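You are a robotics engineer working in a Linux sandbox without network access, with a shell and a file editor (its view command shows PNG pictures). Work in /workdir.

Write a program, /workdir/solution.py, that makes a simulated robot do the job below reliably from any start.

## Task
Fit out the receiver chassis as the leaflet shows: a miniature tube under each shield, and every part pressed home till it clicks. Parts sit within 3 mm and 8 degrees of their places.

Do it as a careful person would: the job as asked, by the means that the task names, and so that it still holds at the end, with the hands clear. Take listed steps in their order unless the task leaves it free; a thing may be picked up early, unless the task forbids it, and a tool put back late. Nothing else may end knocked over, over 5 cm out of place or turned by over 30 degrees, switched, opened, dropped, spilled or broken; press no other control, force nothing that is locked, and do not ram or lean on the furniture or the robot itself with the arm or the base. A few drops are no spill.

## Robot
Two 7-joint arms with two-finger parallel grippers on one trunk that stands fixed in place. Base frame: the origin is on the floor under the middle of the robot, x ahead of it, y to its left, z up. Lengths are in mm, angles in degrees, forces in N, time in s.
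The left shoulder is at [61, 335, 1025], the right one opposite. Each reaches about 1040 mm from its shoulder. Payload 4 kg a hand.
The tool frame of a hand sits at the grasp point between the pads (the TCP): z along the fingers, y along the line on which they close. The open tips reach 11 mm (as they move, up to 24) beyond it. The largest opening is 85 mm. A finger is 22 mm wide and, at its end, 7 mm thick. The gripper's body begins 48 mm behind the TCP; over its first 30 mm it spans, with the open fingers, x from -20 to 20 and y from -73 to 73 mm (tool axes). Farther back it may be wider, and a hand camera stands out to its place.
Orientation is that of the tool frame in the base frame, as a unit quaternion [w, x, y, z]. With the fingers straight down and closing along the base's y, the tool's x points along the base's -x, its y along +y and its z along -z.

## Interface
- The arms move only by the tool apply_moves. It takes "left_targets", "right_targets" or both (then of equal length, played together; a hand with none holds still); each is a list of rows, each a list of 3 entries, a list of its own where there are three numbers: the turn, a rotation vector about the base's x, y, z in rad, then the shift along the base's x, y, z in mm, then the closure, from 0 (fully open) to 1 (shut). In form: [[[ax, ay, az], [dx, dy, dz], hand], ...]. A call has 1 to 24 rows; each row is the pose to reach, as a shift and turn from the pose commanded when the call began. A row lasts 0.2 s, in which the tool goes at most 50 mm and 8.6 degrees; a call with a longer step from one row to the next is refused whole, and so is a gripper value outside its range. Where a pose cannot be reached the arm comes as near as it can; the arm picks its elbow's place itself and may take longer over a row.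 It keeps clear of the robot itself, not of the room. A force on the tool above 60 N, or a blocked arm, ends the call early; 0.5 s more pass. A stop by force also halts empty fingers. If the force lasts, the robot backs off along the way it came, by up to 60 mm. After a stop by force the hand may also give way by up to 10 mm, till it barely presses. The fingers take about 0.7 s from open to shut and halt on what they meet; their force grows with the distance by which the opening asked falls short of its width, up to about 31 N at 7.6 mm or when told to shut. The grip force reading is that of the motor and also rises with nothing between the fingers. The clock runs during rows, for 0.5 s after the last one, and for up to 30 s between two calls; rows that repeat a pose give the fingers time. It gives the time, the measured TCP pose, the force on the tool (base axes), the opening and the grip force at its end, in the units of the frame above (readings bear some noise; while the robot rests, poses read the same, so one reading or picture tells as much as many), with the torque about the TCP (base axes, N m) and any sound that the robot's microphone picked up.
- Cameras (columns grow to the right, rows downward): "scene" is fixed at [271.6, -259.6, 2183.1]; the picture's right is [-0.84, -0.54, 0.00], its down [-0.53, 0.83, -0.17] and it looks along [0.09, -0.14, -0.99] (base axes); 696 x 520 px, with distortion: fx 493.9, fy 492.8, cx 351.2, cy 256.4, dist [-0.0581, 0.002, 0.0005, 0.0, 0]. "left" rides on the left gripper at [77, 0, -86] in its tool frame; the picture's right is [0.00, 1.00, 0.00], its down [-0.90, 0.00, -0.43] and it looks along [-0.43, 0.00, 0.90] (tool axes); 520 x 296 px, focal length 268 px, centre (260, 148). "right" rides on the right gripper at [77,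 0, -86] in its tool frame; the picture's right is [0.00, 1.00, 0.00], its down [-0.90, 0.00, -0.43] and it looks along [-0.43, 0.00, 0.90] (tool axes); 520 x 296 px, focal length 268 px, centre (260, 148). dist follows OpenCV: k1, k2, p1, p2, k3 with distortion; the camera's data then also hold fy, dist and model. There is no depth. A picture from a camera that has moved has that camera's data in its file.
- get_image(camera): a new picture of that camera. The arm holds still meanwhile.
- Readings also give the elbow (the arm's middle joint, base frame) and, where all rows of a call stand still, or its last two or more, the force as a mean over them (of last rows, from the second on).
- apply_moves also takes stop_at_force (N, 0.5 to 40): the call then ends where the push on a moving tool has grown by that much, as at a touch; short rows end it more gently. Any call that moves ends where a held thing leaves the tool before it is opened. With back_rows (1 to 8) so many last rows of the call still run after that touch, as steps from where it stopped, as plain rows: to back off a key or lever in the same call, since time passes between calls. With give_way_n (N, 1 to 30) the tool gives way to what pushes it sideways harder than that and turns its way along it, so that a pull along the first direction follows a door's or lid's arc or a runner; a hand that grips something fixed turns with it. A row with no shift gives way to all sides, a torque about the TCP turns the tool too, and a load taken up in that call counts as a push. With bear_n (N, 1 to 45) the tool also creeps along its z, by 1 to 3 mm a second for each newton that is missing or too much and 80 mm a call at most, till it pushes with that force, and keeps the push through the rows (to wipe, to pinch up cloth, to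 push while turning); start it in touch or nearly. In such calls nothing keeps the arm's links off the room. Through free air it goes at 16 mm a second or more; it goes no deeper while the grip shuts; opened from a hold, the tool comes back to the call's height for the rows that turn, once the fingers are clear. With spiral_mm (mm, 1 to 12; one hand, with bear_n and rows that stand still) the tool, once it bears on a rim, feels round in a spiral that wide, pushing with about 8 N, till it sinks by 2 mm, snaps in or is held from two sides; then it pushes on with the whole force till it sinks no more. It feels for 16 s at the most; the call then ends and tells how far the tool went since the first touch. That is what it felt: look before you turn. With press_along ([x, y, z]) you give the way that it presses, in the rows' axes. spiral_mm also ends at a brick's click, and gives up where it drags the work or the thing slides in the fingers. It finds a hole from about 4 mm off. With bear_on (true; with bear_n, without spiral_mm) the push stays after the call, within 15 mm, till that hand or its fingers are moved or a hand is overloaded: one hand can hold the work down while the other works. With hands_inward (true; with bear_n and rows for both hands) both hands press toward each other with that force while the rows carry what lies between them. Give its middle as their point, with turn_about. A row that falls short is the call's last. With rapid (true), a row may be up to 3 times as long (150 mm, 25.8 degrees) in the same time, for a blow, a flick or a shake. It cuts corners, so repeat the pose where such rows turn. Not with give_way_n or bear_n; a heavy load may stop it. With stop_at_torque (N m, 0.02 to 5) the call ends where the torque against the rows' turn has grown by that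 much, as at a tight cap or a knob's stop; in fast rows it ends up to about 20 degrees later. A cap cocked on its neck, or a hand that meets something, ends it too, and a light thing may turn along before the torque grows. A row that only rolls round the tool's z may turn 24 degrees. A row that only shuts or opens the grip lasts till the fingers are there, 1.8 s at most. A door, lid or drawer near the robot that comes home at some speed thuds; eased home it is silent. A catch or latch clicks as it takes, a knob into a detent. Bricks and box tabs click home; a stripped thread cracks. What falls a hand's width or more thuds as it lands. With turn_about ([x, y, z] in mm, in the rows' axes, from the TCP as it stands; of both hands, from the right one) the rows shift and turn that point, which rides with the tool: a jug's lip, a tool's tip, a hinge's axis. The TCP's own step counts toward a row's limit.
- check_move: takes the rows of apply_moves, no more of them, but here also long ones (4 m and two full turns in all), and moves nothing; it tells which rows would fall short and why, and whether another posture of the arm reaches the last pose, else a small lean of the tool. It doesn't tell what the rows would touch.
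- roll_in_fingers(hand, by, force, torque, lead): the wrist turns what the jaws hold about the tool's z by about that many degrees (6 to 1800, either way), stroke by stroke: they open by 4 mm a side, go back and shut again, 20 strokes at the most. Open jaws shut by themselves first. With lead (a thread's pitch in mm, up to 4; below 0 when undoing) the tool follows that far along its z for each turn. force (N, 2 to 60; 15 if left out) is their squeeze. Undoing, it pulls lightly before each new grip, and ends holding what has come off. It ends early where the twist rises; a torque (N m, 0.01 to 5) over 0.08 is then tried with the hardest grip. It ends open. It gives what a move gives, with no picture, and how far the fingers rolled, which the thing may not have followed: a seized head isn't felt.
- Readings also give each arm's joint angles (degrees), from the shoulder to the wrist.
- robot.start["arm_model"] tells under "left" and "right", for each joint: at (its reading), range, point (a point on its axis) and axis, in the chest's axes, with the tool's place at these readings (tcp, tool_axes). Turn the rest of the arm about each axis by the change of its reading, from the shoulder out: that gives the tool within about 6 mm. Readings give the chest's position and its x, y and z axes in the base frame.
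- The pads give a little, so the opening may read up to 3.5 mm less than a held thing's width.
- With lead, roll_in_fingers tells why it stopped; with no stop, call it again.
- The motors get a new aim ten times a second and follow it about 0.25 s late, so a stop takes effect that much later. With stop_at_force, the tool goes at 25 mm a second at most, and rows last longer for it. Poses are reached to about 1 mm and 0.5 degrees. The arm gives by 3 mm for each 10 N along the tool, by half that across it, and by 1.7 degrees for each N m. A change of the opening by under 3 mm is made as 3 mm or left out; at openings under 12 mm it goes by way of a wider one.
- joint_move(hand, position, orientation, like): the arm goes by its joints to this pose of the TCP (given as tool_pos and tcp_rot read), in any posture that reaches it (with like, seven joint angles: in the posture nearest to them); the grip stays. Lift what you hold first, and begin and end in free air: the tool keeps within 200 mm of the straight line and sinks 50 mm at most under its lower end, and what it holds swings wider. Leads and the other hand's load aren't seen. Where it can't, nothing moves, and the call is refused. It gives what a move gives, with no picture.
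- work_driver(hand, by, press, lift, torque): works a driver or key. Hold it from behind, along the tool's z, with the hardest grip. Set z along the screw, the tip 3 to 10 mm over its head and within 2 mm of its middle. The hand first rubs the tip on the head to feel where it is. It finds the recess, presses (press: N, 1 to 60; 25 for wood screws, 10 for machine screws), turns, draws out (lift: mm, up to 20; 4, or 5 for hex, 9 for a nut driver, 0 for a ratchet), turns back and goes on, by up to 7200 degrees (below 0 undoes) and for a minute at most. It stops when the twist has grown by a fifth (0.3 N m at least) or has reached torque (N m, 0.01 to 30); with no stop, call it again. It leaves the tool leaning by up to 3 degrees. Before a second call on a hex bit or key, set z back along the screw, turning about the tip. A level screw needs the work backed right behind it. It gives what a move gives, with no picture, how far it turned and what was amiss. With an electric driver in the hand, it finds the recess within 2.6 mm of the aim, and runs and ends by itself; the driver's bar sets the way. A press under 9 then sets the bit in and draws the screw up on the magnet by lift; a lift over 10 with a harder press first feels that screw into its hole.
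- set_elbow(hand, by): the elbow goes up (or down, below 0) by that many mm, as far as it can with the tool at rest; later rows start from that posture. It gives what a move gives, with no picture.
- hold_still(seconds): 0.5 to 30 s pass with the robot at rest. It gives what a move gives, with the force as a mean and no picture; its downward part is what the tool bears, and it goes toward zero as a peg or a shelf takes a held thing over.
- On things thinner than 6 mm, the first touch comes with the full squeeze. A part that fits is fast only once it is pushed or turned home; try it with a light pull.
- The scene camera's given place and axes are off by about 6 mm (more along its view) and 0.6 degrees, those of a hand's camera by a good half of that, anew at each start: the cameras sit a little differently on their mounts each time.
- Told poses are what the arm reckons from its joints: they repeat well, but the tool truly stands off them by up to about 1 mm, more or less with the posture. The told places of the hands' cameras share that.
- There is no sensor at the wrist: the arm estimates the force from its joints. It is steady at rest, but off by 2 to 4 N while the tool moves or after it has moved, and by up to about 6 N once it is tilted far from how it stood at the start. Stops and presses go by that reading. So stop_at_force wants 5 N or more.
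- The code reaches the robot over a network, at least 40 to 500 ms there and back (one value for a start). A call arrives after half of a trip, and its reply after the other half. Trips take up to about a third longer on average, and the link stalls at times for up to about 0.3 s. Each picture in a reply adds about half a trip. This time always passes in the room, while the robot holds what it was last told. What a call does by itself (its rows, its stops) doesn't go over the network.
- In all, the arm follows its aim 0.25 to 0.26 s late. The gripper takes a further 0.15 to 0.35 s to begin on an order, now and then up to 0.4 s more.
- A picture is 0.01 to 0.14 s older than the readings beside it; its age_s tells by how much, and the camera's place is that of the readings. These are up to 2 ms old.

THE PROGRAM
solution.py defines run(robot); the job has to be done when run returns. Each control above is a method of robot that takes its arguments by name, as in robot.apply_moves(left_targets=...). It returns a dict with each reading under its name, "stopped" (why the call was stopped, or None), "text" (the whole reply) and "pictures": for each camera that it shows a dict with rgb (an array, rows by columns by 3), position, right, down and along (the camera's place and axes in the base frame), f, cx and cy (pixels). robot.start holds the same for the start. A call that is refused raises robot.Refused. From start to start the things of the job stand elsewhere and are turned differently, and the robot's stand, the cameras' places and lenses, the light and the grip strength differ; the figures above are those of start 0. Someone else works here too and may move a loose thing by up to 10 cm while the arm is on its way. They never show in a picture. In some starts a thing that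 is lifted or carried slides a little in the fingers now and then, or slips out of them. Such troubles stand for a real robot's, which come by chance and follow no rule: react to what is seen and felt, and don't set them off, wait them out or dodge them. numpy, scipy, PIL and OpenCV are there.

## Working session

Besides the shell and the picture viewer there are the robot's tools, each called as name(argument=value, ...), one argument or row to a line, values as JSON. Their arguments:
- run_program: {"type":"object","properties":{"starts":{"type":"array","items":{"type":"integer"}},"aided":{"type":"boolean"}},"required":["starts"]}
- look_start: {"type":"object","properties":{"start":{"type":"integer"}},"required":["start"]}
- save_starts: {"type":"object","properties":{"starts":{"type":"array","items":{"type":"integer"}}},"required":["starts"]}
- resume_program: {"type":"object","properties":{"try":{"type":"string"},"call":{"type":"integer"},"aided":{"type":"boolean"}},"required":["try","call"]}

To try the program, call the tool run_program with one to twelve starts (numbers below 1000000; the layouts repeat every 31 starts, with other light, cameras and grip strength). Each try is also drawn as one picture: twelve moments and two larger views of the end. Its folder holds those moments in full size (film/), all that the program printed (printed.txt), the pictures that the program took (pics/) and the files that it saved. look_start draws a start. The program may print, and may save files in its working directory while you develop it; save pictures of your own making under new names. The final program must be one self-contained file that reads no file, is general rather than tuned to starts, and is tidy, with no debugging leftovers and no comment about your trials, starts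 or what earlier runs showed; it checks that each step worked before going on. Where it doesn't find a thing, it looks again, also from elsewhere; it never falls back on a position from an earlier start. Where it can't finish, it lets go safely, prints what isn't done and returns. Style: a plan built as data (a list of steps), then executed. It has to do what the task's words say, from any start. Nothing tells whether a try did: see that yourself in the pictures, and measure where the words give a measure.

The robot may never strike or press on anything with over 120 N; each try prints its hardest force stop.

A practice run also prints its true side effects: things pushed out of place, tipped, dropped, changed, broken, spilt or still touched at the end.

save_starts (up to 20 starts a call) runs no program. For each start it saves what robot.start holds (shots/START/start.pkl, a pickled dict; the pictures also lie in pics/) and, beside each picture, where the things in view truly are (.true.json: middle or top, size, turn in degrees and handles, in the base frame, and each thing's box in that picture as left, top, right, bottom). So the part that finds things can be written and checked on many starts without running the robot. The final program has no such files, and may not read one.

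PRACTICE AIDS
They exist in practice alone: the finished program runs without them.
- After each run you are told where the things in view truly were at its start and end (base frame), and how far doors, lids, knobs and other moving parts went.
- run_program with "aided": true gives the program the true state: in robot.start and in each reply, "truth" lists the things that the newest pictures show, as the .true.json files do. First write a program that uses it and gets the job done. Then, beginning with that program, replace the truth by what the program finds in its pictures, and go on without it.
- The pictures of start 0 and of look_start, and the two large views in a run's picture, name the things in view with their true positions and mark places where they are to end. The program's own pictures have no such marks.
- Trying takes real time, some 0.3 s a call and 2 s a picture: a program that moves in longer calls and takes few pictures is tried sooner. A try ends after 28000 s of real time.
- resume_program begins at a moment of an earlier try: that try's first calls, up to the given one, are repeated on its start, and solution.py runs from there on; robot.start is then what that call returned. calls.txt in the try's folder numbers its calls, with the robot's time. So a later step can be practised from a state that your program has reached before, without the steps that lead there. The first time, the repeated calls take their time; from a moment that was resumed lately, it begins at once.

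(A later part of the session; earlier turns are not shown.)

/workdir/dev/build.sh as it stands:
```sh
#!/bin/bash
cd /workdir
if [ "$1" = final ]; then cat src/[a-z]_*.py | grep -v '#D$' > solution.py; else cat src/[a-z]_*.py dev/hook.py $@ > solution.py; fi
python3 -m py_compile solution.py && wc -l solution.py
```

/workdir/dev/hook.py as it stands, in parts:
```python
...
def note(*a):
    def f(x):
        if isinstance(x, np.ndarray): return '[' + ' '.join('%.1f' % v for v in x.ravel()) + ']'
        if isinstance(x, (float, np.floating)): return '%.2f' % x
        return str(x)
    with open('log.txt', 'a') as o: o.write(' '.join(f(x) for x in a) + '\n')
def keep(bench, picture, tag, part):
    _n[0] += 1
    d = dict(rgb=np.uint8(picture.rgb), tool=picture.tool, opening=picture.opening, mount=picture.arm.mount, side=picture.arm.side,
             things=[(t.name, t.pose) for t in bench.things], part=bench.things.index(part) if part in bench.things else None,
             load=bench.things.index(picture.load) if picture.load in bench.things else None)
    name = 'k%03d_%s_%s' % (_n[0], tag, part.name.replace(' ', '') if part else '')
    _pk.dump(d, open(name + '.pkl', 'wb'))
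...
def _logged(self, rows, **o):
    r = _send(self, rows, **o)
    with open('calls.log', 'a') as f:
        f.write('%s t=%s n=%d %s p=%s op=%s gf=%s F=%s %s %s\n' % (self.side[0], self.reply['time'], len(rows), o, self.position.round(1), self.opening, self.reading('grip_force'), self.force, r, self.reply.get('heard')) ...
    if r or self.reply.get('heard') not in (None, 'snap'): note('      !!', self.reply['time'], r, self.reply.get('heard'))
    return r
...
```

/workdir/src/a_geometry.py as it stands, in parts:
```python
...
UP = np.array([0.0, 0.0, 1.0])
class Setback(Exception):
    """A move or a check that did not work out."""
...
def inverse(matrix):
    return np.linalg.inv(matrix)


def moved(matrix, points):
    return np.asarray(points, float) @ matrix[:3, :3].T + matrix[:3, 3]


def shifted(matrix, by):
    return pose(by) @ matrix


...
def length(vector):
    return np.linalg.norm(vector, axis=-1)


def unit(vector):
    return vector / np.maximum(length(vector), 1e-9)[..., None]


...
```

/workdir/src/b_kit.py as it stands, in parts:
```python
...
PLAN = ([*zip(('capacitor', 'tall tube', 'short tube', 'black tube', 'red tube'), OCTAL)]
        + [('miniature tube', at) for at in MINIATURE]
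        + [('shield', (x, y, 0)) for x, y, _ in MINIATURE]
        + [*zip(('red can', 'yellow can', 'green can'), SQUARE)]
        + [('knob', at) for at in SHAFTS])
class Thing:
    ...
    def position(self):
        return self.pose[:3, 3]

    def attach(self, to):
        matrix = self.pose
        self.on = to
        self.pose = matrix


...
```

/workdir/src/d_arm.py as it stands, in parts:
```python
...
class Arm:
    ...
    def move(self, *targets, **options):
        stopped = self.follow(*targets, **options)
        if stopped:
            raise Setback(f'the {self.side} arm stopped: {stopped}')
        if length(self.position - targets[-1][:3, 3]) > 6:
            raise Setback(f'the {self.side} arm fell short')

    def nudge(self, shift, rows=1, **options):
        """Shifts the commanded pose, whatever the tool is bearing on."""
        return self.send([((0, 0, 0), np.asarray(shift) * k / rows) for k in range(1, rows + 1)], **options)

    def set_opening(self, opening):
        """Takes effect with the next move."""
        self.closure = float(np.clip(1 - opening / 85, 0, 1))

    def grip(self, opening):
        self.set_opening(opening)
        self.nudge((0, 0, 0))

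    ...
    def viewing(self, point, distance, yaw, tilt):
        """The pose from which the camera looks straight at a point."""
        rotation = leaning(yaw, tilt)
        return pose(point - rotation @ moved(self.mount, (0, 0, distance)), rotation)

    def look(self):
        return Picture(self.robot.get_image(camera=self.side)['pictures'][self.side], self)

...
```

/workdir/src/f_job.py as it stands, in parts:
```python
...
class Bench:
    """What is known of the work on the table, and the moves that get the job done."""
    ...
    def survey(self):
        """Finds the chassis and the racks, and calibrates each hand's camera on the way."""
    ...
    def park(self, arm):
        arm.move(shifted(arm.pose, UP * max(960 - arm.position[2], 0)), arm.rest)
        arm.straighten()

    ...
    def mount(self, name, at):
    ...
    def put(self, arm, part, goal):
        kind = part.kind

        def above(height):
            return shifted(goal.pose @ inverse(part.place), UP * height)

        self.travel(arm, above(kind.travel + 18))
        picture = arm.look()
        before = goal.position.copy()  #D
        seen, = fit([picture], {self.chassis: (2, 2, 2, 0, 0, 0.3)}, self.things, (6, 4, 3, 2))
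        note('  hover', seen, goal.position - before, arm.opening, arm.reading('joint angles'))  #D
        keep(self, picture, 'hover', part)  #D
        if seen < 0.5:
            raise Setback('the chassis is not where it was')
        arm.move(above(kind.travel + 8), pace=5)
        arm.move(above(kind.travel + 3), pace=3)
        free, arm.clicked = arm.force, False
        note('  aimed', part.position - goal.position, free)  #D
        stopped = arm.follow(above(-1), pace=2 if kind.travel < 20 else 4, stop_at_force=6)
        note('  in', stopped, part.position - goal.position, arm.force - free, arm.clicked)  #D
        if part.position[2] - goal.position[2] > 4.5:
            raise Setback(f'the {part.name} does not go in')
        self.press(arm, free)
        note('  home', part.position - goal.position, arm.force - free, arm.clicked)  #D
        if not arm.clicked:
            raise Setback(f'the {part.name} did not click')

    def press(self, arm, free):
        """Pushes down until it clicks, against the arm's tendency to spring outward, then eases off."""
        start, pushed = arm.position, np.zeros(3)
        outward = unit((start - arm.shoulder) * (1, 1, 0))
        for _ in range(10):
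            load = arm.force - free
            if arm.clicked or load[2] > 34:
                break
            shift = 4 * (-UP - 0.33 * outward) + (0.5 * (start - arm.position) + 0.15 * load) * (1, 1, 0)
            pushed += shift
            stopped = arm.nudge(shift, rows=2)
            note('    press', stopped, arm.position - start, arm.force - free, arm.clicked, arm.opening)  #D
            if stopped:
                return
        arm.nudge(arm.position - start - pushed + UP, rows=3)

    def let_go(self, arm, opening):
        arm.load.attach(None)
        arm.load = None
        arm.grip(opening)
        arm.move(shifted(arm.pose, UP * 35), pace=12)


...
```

View /workdir/v/a.png

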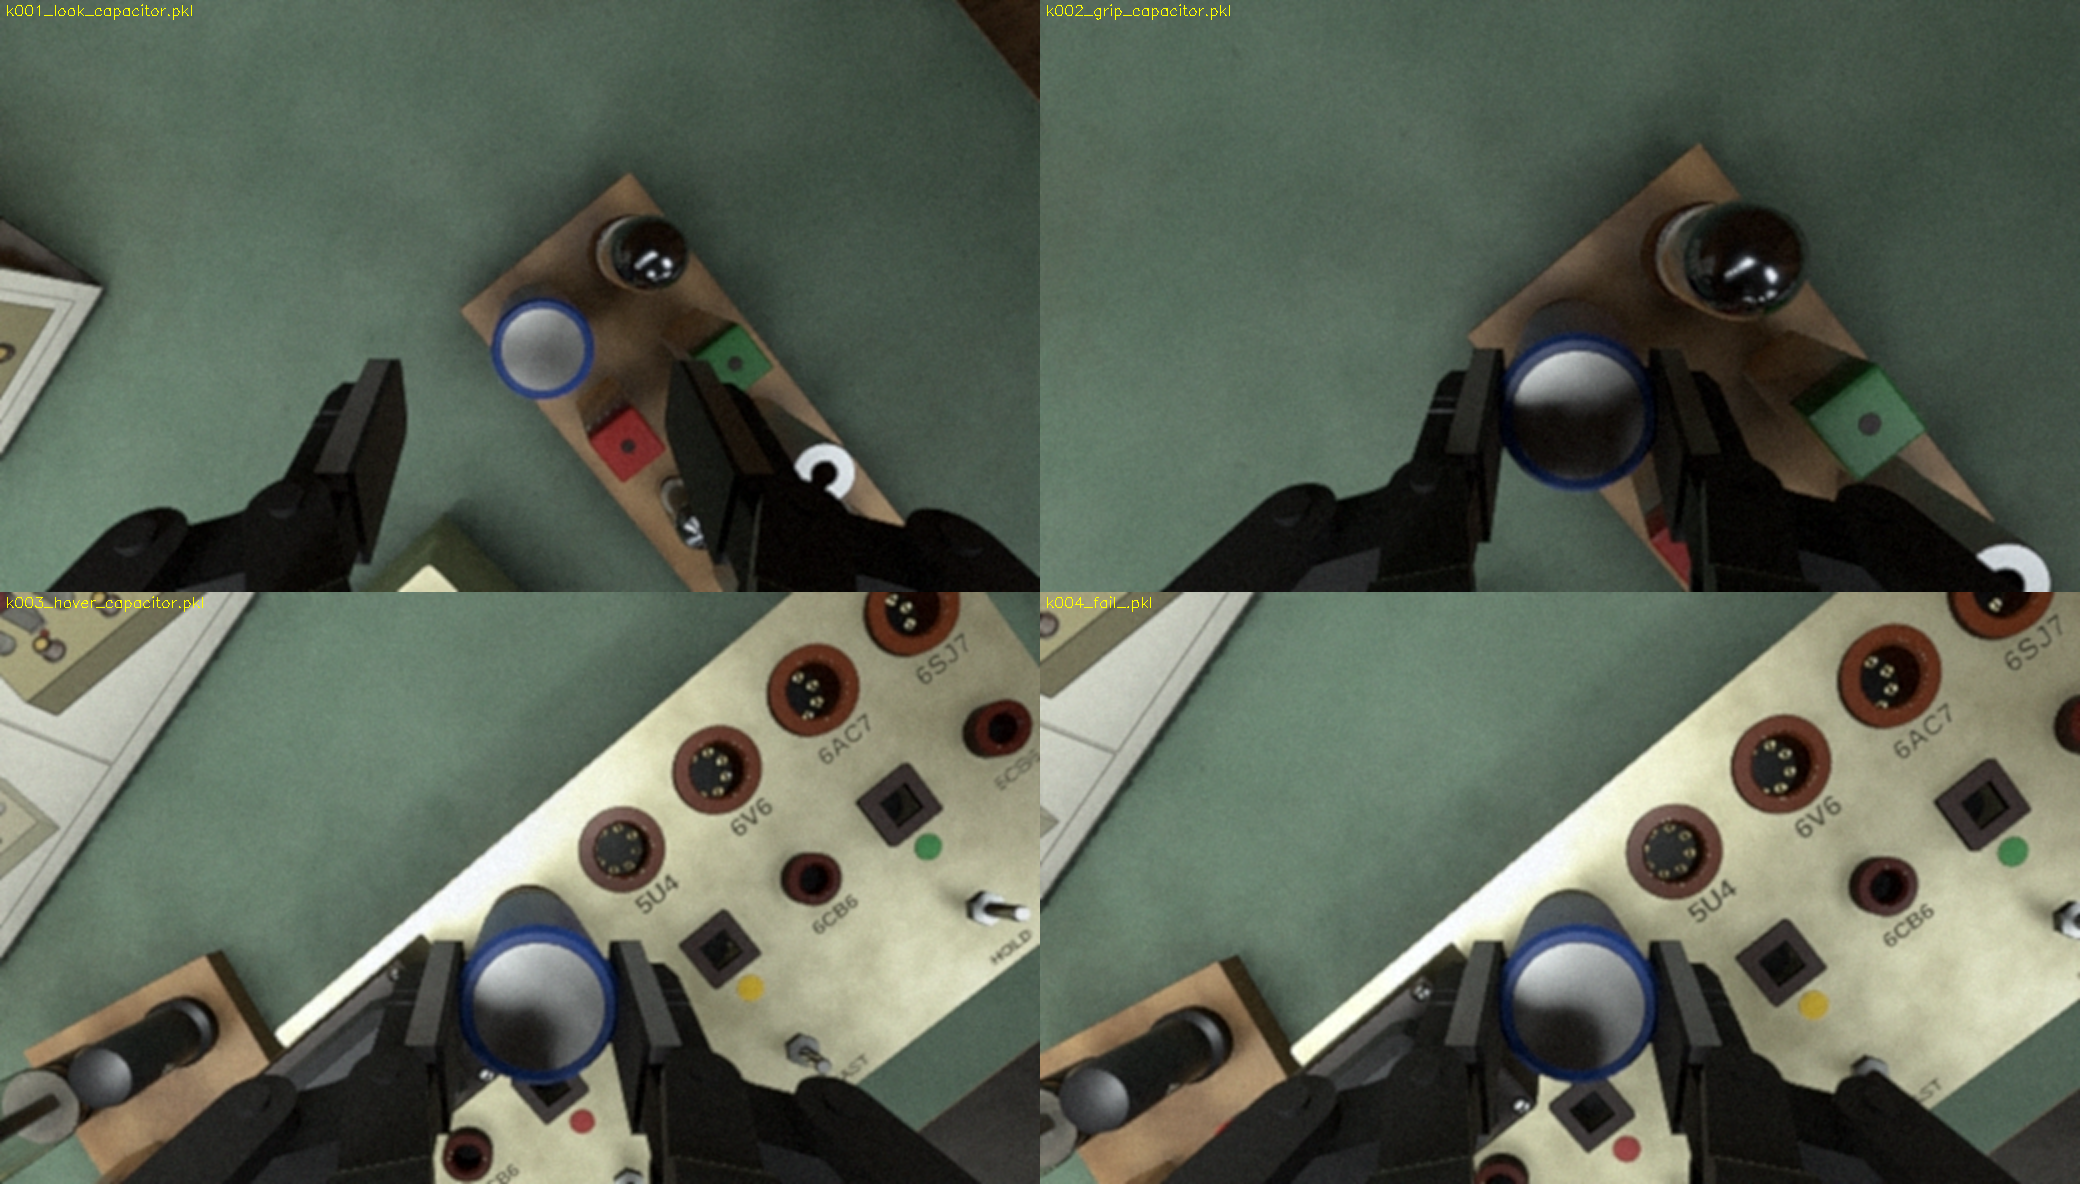

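```bash
cd /workdir; python3 - <<'EOF'
s=open('src/f_job.py').read()
s=s.replace('''        if part.position[2] - goal.position[2] > 4.5:
            raise Setback(f'the {part.name} does not go in')
''','')
s=s.replace("note('  in', stopped,","note('  in', bool(stopped),")
a=s.index("        start, pushed = arm.position"); b=s.index("    def let_go")
s=s[:a]+'''        start, pushed, trim = arm.position, np.zeros(3), np.zeros(3)
        outward = unit((start - arm.shoulder) * (1, 1, 0))
        for _ in range(16):
            load, gone = arm.force - free, arm.position - start
            if arm.clicked or load[2] > 34:
                break
            trim += (0.1 * load - 0.4 * gone) * (1, 1, 0)
            aim = trim + UP * (pushed[2] - 3) - 0.33 * outward * (gone[2] - pushed[2] + 2)
            stopped, pushed = arm.nudge(aim - pushed), aim
            note('    press', arm.position - start, arm.force - free, trim[:2], arm.clicked, arm.opening)  #D
            if stopped:
                return
        arm.nudge(arm.position - start - pushed + UP, rows=3)

'''+s[b:]
open('src/f_job.py','w').write(s)
s=open('dev/hook.py').read()
s=s.replace("if r or self.reply","if (r and 'as much as was asked' not in r) or self.reply")
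open('dev/hook.py','w').write(s)
EOF
dev/build.sh
```

```text
812 solution.py
```

run_program(
  starts=[32],
)

```text
start 32: the program ran to its end; ended at 589 s after 416 calls; force stops 0; side effects: none; picture: runs/011_start32/film.png
truly, at the start (base frame, mm): filter capacitor middle [785.0, -427.0, 784.0], turned -94.0 degrees; tall glass tube middle [785.0, 93.0, 793.0], turned -102.0 degrees; short glass tube middle [781.0, -477.0, 782.0], turned -94.0 degrees; black metal tube middle [774.0, 44.0, 776.0], turned -102.0 degrees; red metal tube middle [723.0, 55.0, 776.0], turned -102.0 degrees; miniature tube middle [632.0, 126.0, 775.0], turned -102.0 degrees; tube shield middle [621.0, 78.0, 783.0], turned -102.0 degrees; miniature tube middle [672.0, 66.0, 775.0], turned -102.0 degrees; tube shield middle [683.0, 115.0, 783.0], turned -102.0 degrees; miniature tube middle [626.0, -465.0, 775.0], turned -94.0 degrees; tube shield middle [629.0, -415.0, 783.0], turned -94.0 degrees; miniature tube middle [681.0, -419.0, 775.0], turned -94.0 degrees; tube shield middle [678.0, -469.0, 783.0], turned -94.0 degrees; red coil can middle [733.0, -423.0, 777.0], turned -94.0 degrees; yellow coil can middle [734.0, 104.0, 777.0], turned -102.0 degrees; green coil can middle [729.0, -473.0, 777.0], turned -94.0 degrees
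truly, at the end (base frame, mm): filter capacitor middle [712.0, -113.0, 821.0], turned -90.0 degrees; tall glass tube middle [712.0, -160.0, 830.0], turned -90.0 degrees; short glass tube middle [712.0, -207.0, 819.0], turned -90.0 degrees; black metal tube middle [712.0, -253.0, 813.0], turned -90.0 degrees; red metal tube middle [712.0, -299.0, 813.0], turned -90.0 degrees; miniature tube middle [656.0, -121.0, 815.0], turned -90.0 degrees; tube shield middle [656.0, -33.0, 816.0], turned -90.0 degrees; miniature tube middle [656.0, -33.0, 815.0], turned -90.0 degrees; tube shield middle [656.0, -121.0, 816.0], turned -89.0 degrees; miniature tube middle [656.0, -297.0, 815.0], turned -90.0 degrees; tube shield middle [656.0, -209.0, 816.0], turned -90.0 degrees; miniature tube middle [656.0, -209.0, 815.0], turned -90.0 degrees; tube shield middle [656.0, -297.0, 816.0], turned -90.0 degrees; red coil can middle [656.0, -77.0, 813.0], turned -89.0 degrees; yellow coil can middle [656.0, -165.0, 813.0], turned -90.0 degrees; green coil can middle [656.0, -253.0, 813.0], turned -90.0 degrees
done 19
```

```bash
cd /workdir; cat $(ls -d runs/* | tail -1)/log.txt | cut -c1-150
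```

```text
find chassis 0.76 0.94 [665.0 -170.4 790.8] -0.09
calibrate 0.99 0.88 [-0.3 -0.6 0.5 1.0]
chassis [660.1 -165.6 788.2] 0.29 [0.0 0.0 0.0]
find rack 0.64 0.88 [680.2 -444.0 756.7] -3.97
calibrate 1.00 0.88 [-0.7 0.4 0.1 1.0]
chassis [660.1 -165.6 788.2] 0.21 [0.1 -0.2 0.4]
find rack 0.72 0.91 [678.6 89.9 756.5] -12.26
take capacitor right 1.00 [0.0 -1.0 -0.3] 0.90 [-0.2 0.1 0.0] [4.5 54.8 16.6 51.1 -0.5 59.8 -40.3]
  gripped [-0.7 0.7 0.2] 34.80 [38.7] [-1.2 -0.4 2.5]
  hover 0.99 [0.6 -0.1 -0.0] 34.80 [34.7 53.2 19.7 55.4 2.1 63.8 -64.6]
  aimed [-0.3 -0.4 16.0] [0.1 0.5 1.9]
  in True [0.1 -0.0 7.5] [-0.5 -0.2 -1.9] False
    press [-0.2 0.2 0.0] [-0.7 -1.4 2.2] [-0.1 -0.0] False 34.80
    press [-0.5 -0.1 -0.1] [0.5 -2.1 6.3] [-0.0 -0.2] False 34.80
    press [-0.9 -0.4 -0.5] [1.3 -1.5 9.2] [0.2 -0.4] False 34.80
    press [-1.0 -0.4 -1.0] [0.6 -1.6 12.0] [0.7 -0.4] False 34.80
    press [-1.0 -0.4 -2.0] [-0.3 -1.9 14.7] [1.2 -0.4] False 34.80
    press [-1.3 -0.5 -5.9] [-0.3 -0.6 12.9] [1.5 -0.4] True 34.80
  home [-0.9 0.3 1.6] [2.1 -1.7 -3.0] True
take tall tube right 1.00 [-0.1 0.1 0.3] 0.87 [-0.6 0.3 0.0] [23.3 58.4 -13.2 48.6 8.4 39.2 5.9]
  gripped [0.0 -0.3 0.6] 34.80 [39.0] [0.2 0.8 2.7]
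  hover 0.98 [0.2 0.6 -0.1] 34.80 [-17.5 48.1 -36.1 83.8 0.9 28.9 47.2]
  aimed [-0.9 -1.2 14.9] [-0.5 0.2 2.2]
  in True [-0.6 -0.1 3.1] [-0.8 -0.2 0.3] False
    press [0.0 0.0 -0.1] [-2.0 -0.9 4.0] [-0.1 -0.0] False 34.80
    press [-0.9 0.0 -0.1] [-1.0 -2.5 6.8] [-0.3 -0.1] False 34.80
    press [-0.9 0.0 -0.2] [-1.8 -2.9 10.3] [-0.0 -0.4] False 34.80
    press [-1.2 -0.2 -0.3] [-2.1 -2.6 13.4] [0.2 -0.7] False 34.80
    press [-0.7 -0.3 -1.4] [-4.0 -2.4 17.3] [0.4 -0.8] True 34.80
  home [-0.5 -0.2 1.8] [-2.4 -2.7 -1.7] True
take short tube right 0.99 [-0.2 -0.1 -0.2] 0.92 [-0.4 0.2 -0.0] [-34.6 63.4 -34.5 45.7 3.0 62.6 65.9]
  gripped [0.5 -0.5 0.8] 28.40 [38.6] [-0.1 -0.4 1.3]
  hover 0.96 [-0.8 0.1 1.3] 28.40 [-17.6 48.6 -32.3 80.3 2.2 35.3 48.1]
  aimed [-0.0 -0.0 13.9] [-0.2 0.1 2.8]
  in False [0.1 -0.7 1.2] [-0.6 -0.3 2.8] False
    press [-0.2 0.1 -0.1] [-0.6 -0.9 6.7] [-0.1 -0.0] False 28.40
    press [-0.4 0.0 -0.2] [-1.2 -0.5 10.3] [-0.0 -0.2] False 28.40
    press [-0.4 -0.1 0.0] [-1.8 -0.3 13.5] [0.0 -0.2] False 28.40
    press [-0.5 -0.5 -1.3] [-0.3 -0.9 14.2] [-0.0 -0.2] True 28.40
  home [-0.1 -1.1 -0.1] [-1.4 -0.9 2.0] True
take black tube right 1.00 [-0.7 0.3 -1.0] 0.71 [-0.1 0.5 -0.0] [25.4 60.3 -6.6 44.1 7.2 50.9 -2.8]
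  gripped [-0.4 -0.4 0.3] 25.50 [38.8] [-1.5 -1.1 2.2]
  hover 0.98 [-0.4 -0.6 -1.2] 25.50 [-14.6 45.1 -23.8 80.5 1.0 37.1 39.8]
  aimed [0.4 0.3 14.9] [-0.2 -0.5 0.7]
  in False [0.4 0.2 1.8] [-1.4 -0.1 3.9] False
    press [-0.2 0.0 -0.1] [-0.7 -0.6 9.0] [-0.1 -0.0] False 25.50
    press [-0.4 0.0 -0.2] [-0.4 -0.1 10.9] [-0.1 -0.1] False 25.50
    press [-0.4 -0.1 -0.1] [-0.9 -0.6 14.6] [-0.0 -0.1] False 25.50
    press [-0.5 -0.2 -0.2] [-1.1 -0.1 17.7] [0.1 -0.1] False 25.50
    press [-0.8 -0.5 -1.2] [-1.9 -0.7 21.7] [0.2 -0.0] True 25.50
  home [0.5 0.0 0.7] [1.9 0.1 4.0] True
take red tube right 1.00 [0.1 0.8 0.5] 0.56 [0.5 0.8 -0.0] [33.6 54.2 1.9 57.6 7.1 44.1 -18.9]
  gripped [0.6 0.0 -0.2] 26.10 [39.0] [-0.5 0.6 3.6]
  hover 0.98 [-0.2 0.0 0.0] 26.10 [-14.1 43.4 -17.3 82.9 -3.2 34.2 36.1]
  aimed [0.7 -0.9 15.2] [0.4 -0.4 0.4]
  in True [0.5 0.4 2.9] [-1.0 0.0 1.1] False
    press [-0.3 0.1 -0.1] [-0.9 0.1 3.1] [-0.1 0.0] False 26.10
    press [-0.3 0.0 -0.1] [-2.1 0.1 6.9] [-0.1 -0.0] False 26.10
    press [-0.7 0.0 -0.3] [-1.5 0.6 10.8] [-0.2 -0.0] False 26.10
    press [-0.8 0.1 -0.5] [-2.2 0.7 14.5] [-0.0 0.0] False 26.10
    press [-0.6 0.6 -1.4] [-1.0 1.6 17.8] [0.1 0.1] True 26.10
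  home [0.6 1.0 1.6] [0.7 0.1 0.1] True
take miniature tube left 0.99 [0.7 -0.7 -0.3] 0.62 [-0.5 -0.0 0.0] [19.5 47.2 -10.4 70.5 14.8 48.9 -21.9]
  gripped [-0.2 0.4 0.2] 18.00 [38.6] [0.8 -1.7 -0.2]
  hover 0.98 [0.3 1.0 -0.7] 18.00 [33.3 52.9 -4.6 58.8 14.5 57.1 -42.4]
  aimed [-0.9 0.2 9.4] [0.1 -1.2 -0.9]
  in True [0.9 -0.7 5.2] [2.1 -1.2 -0.2] False
    press [-0.1 0.0 -1.9] [3.1 -2.8 0.4] [0.2 -0.1] False 18.00
    press [0.0 0.1 -2.8] [0.7 -1.1 4.1] [0.6 -0.4] False 18.00
    press [-0.2 0.2 -2.8] [0.5 -1.4 6.8] [0.6 -0.5] False 18.00
    press [-0.3 0.3 -2.9] [-0.1 -1.0 10.2] [0.8 -0.8] False 18.00
    press [-0.3 0.2 -3.0] [-0.9 0.3 13.6] [0.9 -1.0] False 18.00
    press [0.1 -0.4 -3.7] [1.6 -1.6 14.7] [0.9 -1.0] True 18.00
  home [1.2 -0.8 1.5] [1.8 -2.7 -1.2] True
take miniature tube right 1.00 [0.4 0.8 0.6] 0.86 [-0.6 0.1 0.0] [41.7 57.2 -8.3 50.5 25.1 60.9 -58.0]
  gripped [0.3 -0.1 -0.1] 18.30 [38.8] [-0.1 -0.6 2.7]
  hover 0.99 [1.0 -0.4 0.7] 18.30 [12.1 41.6 -15.1 86.6 24.1 35.3 -29.2]
  aimed [-0.3 -0.7 9.8] [-0.8 -0.4 2.4]
  in False [0.2 0.2 2.8] [-1.8 -1.6 4.1] False
    press [-0.1 -0.1 -0.1] [-1.2 -1.0 7.3] [-0.2 -0.2] False 18.30
    press [-0.3 -0.2 -0.2] [-1.6 -0.7 10.9] [-0.3 -0.2] False 18.30
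    press [-0.4 -0.3 -1.1] [-2.3 -1.6 14.1] [-0.3 -0.2] True 18.30
  home [0.2 -0.0 1.7] [-1.8 -1.0 4.2] True
take miniature tube right 1.00 [1.4 1.0 -0.5] 0.68 [-0.9 0.3 -0.0] [-17.1 49.6 -17.7 65.7 14.8 61.7 -4.3]
  gripped [0.1 0.6 0.0] 18.00 [39.0] [-0.6 -0.1 0.1]
  hover 1.00 [-0.7 0.0 -0.1] 18.00 [3.6 47.6 -16.6 71.2 15.8 58.5 -22.1]
  aimed [0.2 0.5 10.3] [-1.4 -0.7 1.0]
  in False [0.2 0.4 1.9] [0.4 -1.7 5.6] False
    press [0.1 -0.1 -0.1] [-0.3 -1.5 9.4] [0.0 -0.2] False 18.00
    press [0.0 -0.1 -0.2] [0.8 -1.8 13.2] [-0.0 -0.3] False 18.00
    press [0.0 -0.8 -1.2] [0.1 0.2 15.1] [0.0 -0.4] True 18.00
  home [0.4 -0.2 0.7] [1.7 0.8 3.0] True
take miniature tube right 1.00 [-0.9 -0.0 -0.1] 0.56 [-0.7 0.3 0.0] [-23.2 44.2 -17.1 76.9 13.5 56.2 0.1]
  gripped [-0.5 0.1 -0.3] 18.00 [39.0] [-0.2 -1.6 0.9]
  hover 1.00 [-0.5 0.1 0.2] 18.00 [-6.1 46.0 -17.8 74.9 16.2 56.1 -14.1]
  aimed [-0.1 0.5 9.1] [-1.3 -1.4 1.1]
  in True [0.2 -0.5 4.9] [1.7 -1.2 -0.8] False
    press [-0.7 -0.3 -3.1] [1.6 0.6 0.7] [0.2 -0.1] False 18.00
    press [-0.5 -0.2 -3.3] [0.0 0.0 5.0] [0.6 0.1] False 18.00
    press [-0.2 -0.1 -3.4] [-1.0 0.0 8.0] [0.8 0.1] False 18.00
    press [-0.3 0.0 -3.5] [-1.2 -0.2 12.5] [0.8 0.2] False 18.00
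    press [-0.4 0.1 -3.6] [-0.8 -0.2 16.3] [0.8 0.2] False 18.00
    press [-0.7 0.2 -4.4] [-1.6 -1.1 19.0] [0.9 0.1] True 18.30
  home [-0.2 -0.3 0.5] [1.8 -0.7 -0.7] True
take shield left 1.00 [-0.3 -0.7 -0.2] 0.69 [-0.3 0.2 -0.0] [21.9 40.5 -7.1 82.6 12.6 43.0 -22.5]
  gripped [-0.5 0.4 0.0] 25.50 [39.1] [0.0 -0.5 0.4]
  hover 0.99 [1.2 -0.6 -0.3] 25.50 [34.9 50.4 -1.1 54.1 10.8 63.9 -39.7]
  aimed [-0.7 -0.9 58.3] [-1.2 -0.4 0.8]
  in True [1.2 0.1 2.6] [1.5 -0.5 0.8] False
    press [-0.5 0.3 -0.1] [2.0 -0.7 3.3] [0.2 -0.1] False 25.50
    press [-0.5 0.3 -0.1] [1.1 -0.2 6.6] [0.6 -0.2] False 25.50
    press [-0.8 0.3 -0.1] [0.8 -0.2 9.7] [0.9 -0.4] False 25.50
    press [-0.7 0.2 -0.2] [-0.2 0.4 13.1] [1.3 -0.5] False 25.50
    press [-0.5 0.0 -1.1] [0.3 -0.4 15.5] [1.5 -0.6] True 25.50
  home [1.3 -0.3 1.6] [4.3 -2.5 -2.1] True
take shield left 1.00 [-1.2 0.8 -0.4] 0.84 [0.6 -0.2 -0.0] [10.4 40.8 -12.7 86.4 13.3 28.7 -6.3]
  gripped [-0.3 0.2 0.1] 25.20 [38.6] [-0.1 -1.0 1.0]
  hover 0.99 [-0.0 -0.2 -0.2] 25.20 [42.7 51.1 -0.2 55.7 17.1 53.1 -40.7]
  aimed [-0.2 -0.3 58.7] [-0.4 -1.1 0.3]
  in False [0.1 -0.3 2.3] [-0.5 0.8 3.6] False
    press [-0.1 0.1 0.0] [-0.2 0.9 5.6] [-0.1 0.1] False 25.20
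    press [-0.3 0.2 -0.1] [-0.1 0.9 8.9] [-0.0 0.1] False 25.20
    press [-0.4 0.2 -0.2] [0.3 0.6 11.1] [0.1 0.1] False 25.20
    press [-0.4 0.4 -0.4] [0.0 1.1 13.6] [0.3 0.1] False 25.20
    press [-0.6 0.2 -1.4] [-0.5 1.4 16.6] [0.4 0.1] True 25.20
  home [-0.1 -0.2 1.0] [2.1 -0.1 2.6] True
take shield right 1.00 [0.6 0.5 0.7] 0.68 [-0.4 -0.2 -0.0] [-10.7 41.2 -3.0 78.9 1.9 55.0 3.3]
  gripped [0.1 -0.2 0.2] 25.50 [37.8] [-0.6 -0.7 1.2]
  hover 0.99 [0.0 0.4 0.2] 25.50 [10.5 43.1 -2.8 67.1 3.4 65.2 -13.7]
  aimed [-0.5 0.1 58.4] [-1.2 -0.7 1.0]
  in True [0.5 0.1 2.2] [0.7 -0.8 2.2] False
    press [-0.8 -0.4 0.1] [1.0 -0.2 5.5] [0.1 -0.1] False 25.50
    press [-0.9 -0.4 0.1] [0.7 -1.1 9.5] [0.5 0.1] False 25.50
    press [-0.8 -0.3 0.0] [-0.6 -1.4 13.7] [0.9 0.1] False 25.50
    press [-0.5 -0.5 -1.0] [-0.6 -0.6 16.0] [1.2 0.1] True 25.50
  home [0.4 -0.2 1.3] [3.9 0.8 -0.9] True
take shield right 1.00 [0.2 -0.6 -0.5] 0.62 [-0.9 0.2 -0.0] [-14.3 48.8 -2.6 63.1 1.3 63.3 8.3]
  gripped [0.3 0.1 -0.2] 25.50 [38.9] [-1.8 -1.0 2.3]
  hover 0.99 [-0.7 0.3 0.4] 25.50 [1.9 41.4 -2.6 70.3 2.6 63.3 -5.0]
  aimed [0.0 0.1 58.1] [0.2 -0.8 2.5]
  in False [0.4 -0.3 1.8] [-2.3 -0.1 4.2] False
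    press [-0.2 0.0 -0.1] [-1.6 -0.3 8.1] [-0.2 -0.0] False 25.50
    press [-0.5 -0.3 -0.3] [-1.2 -0.9 10.3] [-0.3 -0.0] False 25.50
    press [-0.4 -0.2 -1.2] [-2.2 -1.2 14.0] [-0.2 -0.0] True 25.50
  home [0.5 -0.5 0.6] [-0.8 -0.3 1.3] True
take red can right 1.00 [-1.5 0.1 -0.2] 0.68 [0.7 -0.4 -0.0] [-9.2 51.7 -2.0 58.4 0.9 60.0 3.5]
  gripped [0.0 -0.2 -0.4] 22.00 [38.1] [0.3 0.0 0.3]
  hover 0.99 [1.4 0.4 -0.4] 22.00 [24.2 47.8 -1.6 67.7 6.6 55.6 -28.0]
  aimed [0.9 -0.2 11.3] [-1.4 -1.0 0.2]
  in True [0.4 -0.3 6.4] [-0.4 -0.8 2.1] False
    press [-0.6 0.1 -3.7] [0.4 -1.1 3.0] [-0.0 -0.1] False 22.00
    press [-0.4 0.0 -4.1] [-0.5 -0.4 5.6] [0.2 -0.2] False 22.00
    press [-0.4 -0.1 -4.2] [-1.0 0.1 9.0] [0.4 -0.3] False 22.00
    press [-0.4 -0.1 -4.2] [-1.1 -0.9 12.0] [0.4 -0.2] False 22.00
    press [-0.5 -0.3 -4.2] [-1.7 -1.0 16.2] [0.5 -0.3] False 22.00
    press [-0.2 -0.5 -5.2] [-1.5 -2.0 17.5] [0.5 -0.3] True 22.00
  home [0.6 -0.6 1.2] [-1.1 -1.9 1.2] True
take yellow can left 1.00 [-0.4 -0.9 0.2] 0.97 [0.4 -0.1 -0.0] [21.5 44.6 2.1 81.8 6.4 23.8 -13.2]
  gripped [0.2 0.5 -0.3] 22.00 [38.2] [-0.1 -0.9 -0.2]
  hover 1.00 [-1.0 -1.7 0.2] 22.00 [55.2 60.0 17.7 50.3 9.0 51.0 -53.4]
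  aimed [-0.1 -0.0 11.5] [0.8 -0.2 -1.4]
  in True [0.2 0.7 2.6] [-0.2 -0.1 1.8] False
    press [0.0 -0.1 -0.1] [-1.1 0.8 5.2] [-0.0 -0.0] False 22.00
    press [-0.2 -0.1 -0.1] [-1.3 0.8 8.1] [-0.1 0.1] False 22.00
    press [-0.4 0.0 -0.2] [-0.6 0.8 10.7] [-0.2 0.2] False 22.00
    press [-0.5 -0.3 -0.2] [-0.3 1.1 13.7] [-0.1 0.3] False 22.00
    press [-0.8 -0.2 -0.4] [0.3 0.8 16.2] [0.1 0.5] False 22.00
    press [-0.8 0.4 -1.4] [1.0 -1.1 18.2] [0.4 0.7] True 22.00
  home [0.1 0.4 1.3] [1.7 0.1 1.8] True
take green can right 1.00 [0.0 -0.6 0.5] 0.63 [0.5 0.1 -0.0] [-10.9 52.0 4.6 57.6 -6.1 60.6 12.2]
  gripped [0.2 0.4 -0.4] 22.00 [38.7] [-2.2 -0.1 1.3]
  hover 0.99 [0.5 1.3 -0.1] 22.00 [10.3 41.7 4.5 80.3 -2.7 48.4 -5.8]
  aimed [-0.8 0.0 10.0] [0.1 -0.7 1.5]
  in True [0.2 -0.1 2.9] [-0.5 -0.4 0.5] False
    press [0.5 -0.2 -0.1] [-1.0 -0.7 3.5] [-0.1 -0.0] False 22.00
    press [0.4 -0.3 -0.2] [-0.5 -0.9 6.7] [-0.4 -0.0] False 22.00
    press [0.2 -0.3 -0.2] [-0.5 -1.5 10.5] [-0.6 0.0] False 22.00
    press [0.0 -0.4 -1.2] [-0.1 -1.9 13.3] [-0.7 -0.0] True 22.00
  home [0.4 -0.3 1.8] [-1.4 -1.0 -3.3] True
take knob right 1.00 [1.2 1.5 -0.1] 0.55 [-0.3 0.2 -0.0] [45.0 55.5 9.4 55.3 -4.2 66.3 -50.6]
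  gripped [-0.1 0.1 -0.3] 24.10 [38.8] [1.0 0.1 2.8]
  hover 1.00 [0.9 0.1 -0.0] 24.10 [28.7 45.7 4.6 74.4 -1.4 55.7 -24.2]
  aimed [0.3 -0.5 16.1] [-0.7 0.0 1.0]
  in True [1.0 -0.1 3.0] [1.0 -1.3 1.0] False
    press [-0.4 -0.3 -0.1] [1.3 -0.9 4.3] [0.1 -0.1] False 24.10
    press [-0.3 -0.4 -0.2] [0.3 -1.3 8.6] [0.4 -0.1] False 24.10
    press [-0.4 -0.4 -0.3] [0.7 -1.2 12.6] [0.5 -0.1] False 24.10
    press [-0.9 0.0 -1.3] [0.7 0.2 15.0] [0.8 -0.0] True 24.10
  home [0.3 0.1 1.8] [4.8 1.2 -2.0] True
take knob right 1.00 [1.0 1.8 -0.6] 0.56 [-0.3 -0.1 -0.0] [-7.9 37.7 2.6 93.2 -2.9 44.1 8.2]
  gripped [-0.2 -0.2 -0.4] 24.10 [38.6] [0.7 -0.6 1.0]
  hover 0.98 [-0.9 0.3 -0.2] 24.10 [19.7 41.8 3.6 82.6 -1.1 50.8 -15.9]
  aimed [-0.3 -0.2 15.6] [-0.9 -1.3 1.2]
  in False [0.4 0.2 2.7] [-0.4 0.3 5.2] False
    press [-0.1 0.0 -0.1] [-1.0 -0.4 9.8] [-0.0 0.0] False 24.10
    press [-0.1 0.0 -0.2] [-1.5 -0.1 13.9] [-0.1 -0.0] False 24.10
    press [-0.3 -0.5 -1.0] [-0.7 -0.3 17.1] [-0.2 -0.0] True 24.10
  home [0.4 -0.2 1.7] [0.0 -0.3 4.3] True
take knob right 1.00 [-0.0 0.2 -0.1] 0.58 [-0.1 -0.2 -0.0] [51.5 56.7 11.1 54.9 2.2 59.1 -49.2]
  gripped [0.2 -0.5 -0.1] 23.50 [38.7] [0.4 -0.3 2.8]
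  hover 1.00 [-0.4 -0.1 0.3] 23.50 [4.5 34.7 -3.7 99.8 2.0 30.5 1.2]
  aimed [-0.5 0.4 15.5] [0.0 -0.1 0.9]
  in True [-0.0 0.3 3.0] [-2.1 1.3 2.7] False
    press [0.2 -0.1 -0.2] [-2.8 1.7 6.2] [-0.2 0.1] False 23.50
    press [0.0 -0.1 -0.2] [-1.3 1.0 9.8] [-0.6 0.3] False 23.50
    press [-0.1 0.0 -0.4] [-3.2 0.6 14.7] [-0.7 0.5] False 23.50
    press [-0.3 -0.2 -1.2] [-0.9 -0.2 16.6] [-1.0 0.5] True 23.50
  home [0.2 0.2 1.8] [1.4 1.8 -0.5] True
```

```bash
cd /workdir; cat >> dev/hook.py <<'EOF'
_known = []
def _watch(arm):
    tr = arm.reply.get('truth')
    if not tr: return
    if isinstance(tr, dict): tr = tr.get('things', [])
    out = []
    cur = [(t['name'], np.array(t['centre'], float), t.get('tilt', 0), t.get('yaw')) for t in tr]
    for n, c, tilt, yaw in cur:
        same = [k for k in _known if k[0] == n]
        if not same or min(length(k[1] - c) + abs(k[2] - tilt) for k in same) > 1.8:
            rel = moved(inverse(arm.pose), c)
            out.append('%s c=%s tilt=%s yaw=%s rel=%s' % (n, c, tilt, yaw, rel.round(1)))
            _known.append((n, c, tilt))
    with open('calls.log', 'a') as f:
        for o in out: f.write('      T ' + o + '\n')
_send2 = Arm.send
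def _logged2(self, rows, **o):
    r = _send2(self, rows, **o); _watch(self); return r
Arm.send = _logged2
_note0 = note
def note(*a):
    _note0(*a)
    if not str(a[0]).startswith('    '):
        with open('calls.log', 'a') as o: o.write('# ' + ' '.join(str(x) for x in a[:3] if not isinstance(x, np.ndarray)) + '\n')
EOF
cat > dev/e7.py <<'EOF'
def run(robot):
    bench = Bench(robot); done = 0
    bench.survey()
    for name, at in PLAN:
        try:
            bench.mount(name, at); done += 1
        except Setback as setback:
            print('Not done:', setback, robot.hold_still(seconds=0.5)['time']); note('FAIL', setback)
            arm = bench.active
            keep(bench, arm.look(), 'fail', None)
            part = arm.load
            try:
                if part:
                    part.attach(None); arm.load = None; bench.loose.remove(part); bench.things.remove(part)
                    arm.grip(part.kind.width + 8)
                arm.move(shifted(arm.pose, UP * max(960 - arm.position[2], 1)))
                arm.set_opening(85)
                for y in (-100, -300) if arm.side == 'right' else (50, -100):
                    arm.move(arm.viewing(np.array([680, y, 780]), 330, 0, 25)); keep(bench, arm.look(), 'over', None)
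            except Setback as s: note('FAIL2', s)
    bench.park(bench.active); print('done', done)
EOF
dev/build.sh dev/e7.py
```

```text
857 solution.py
```

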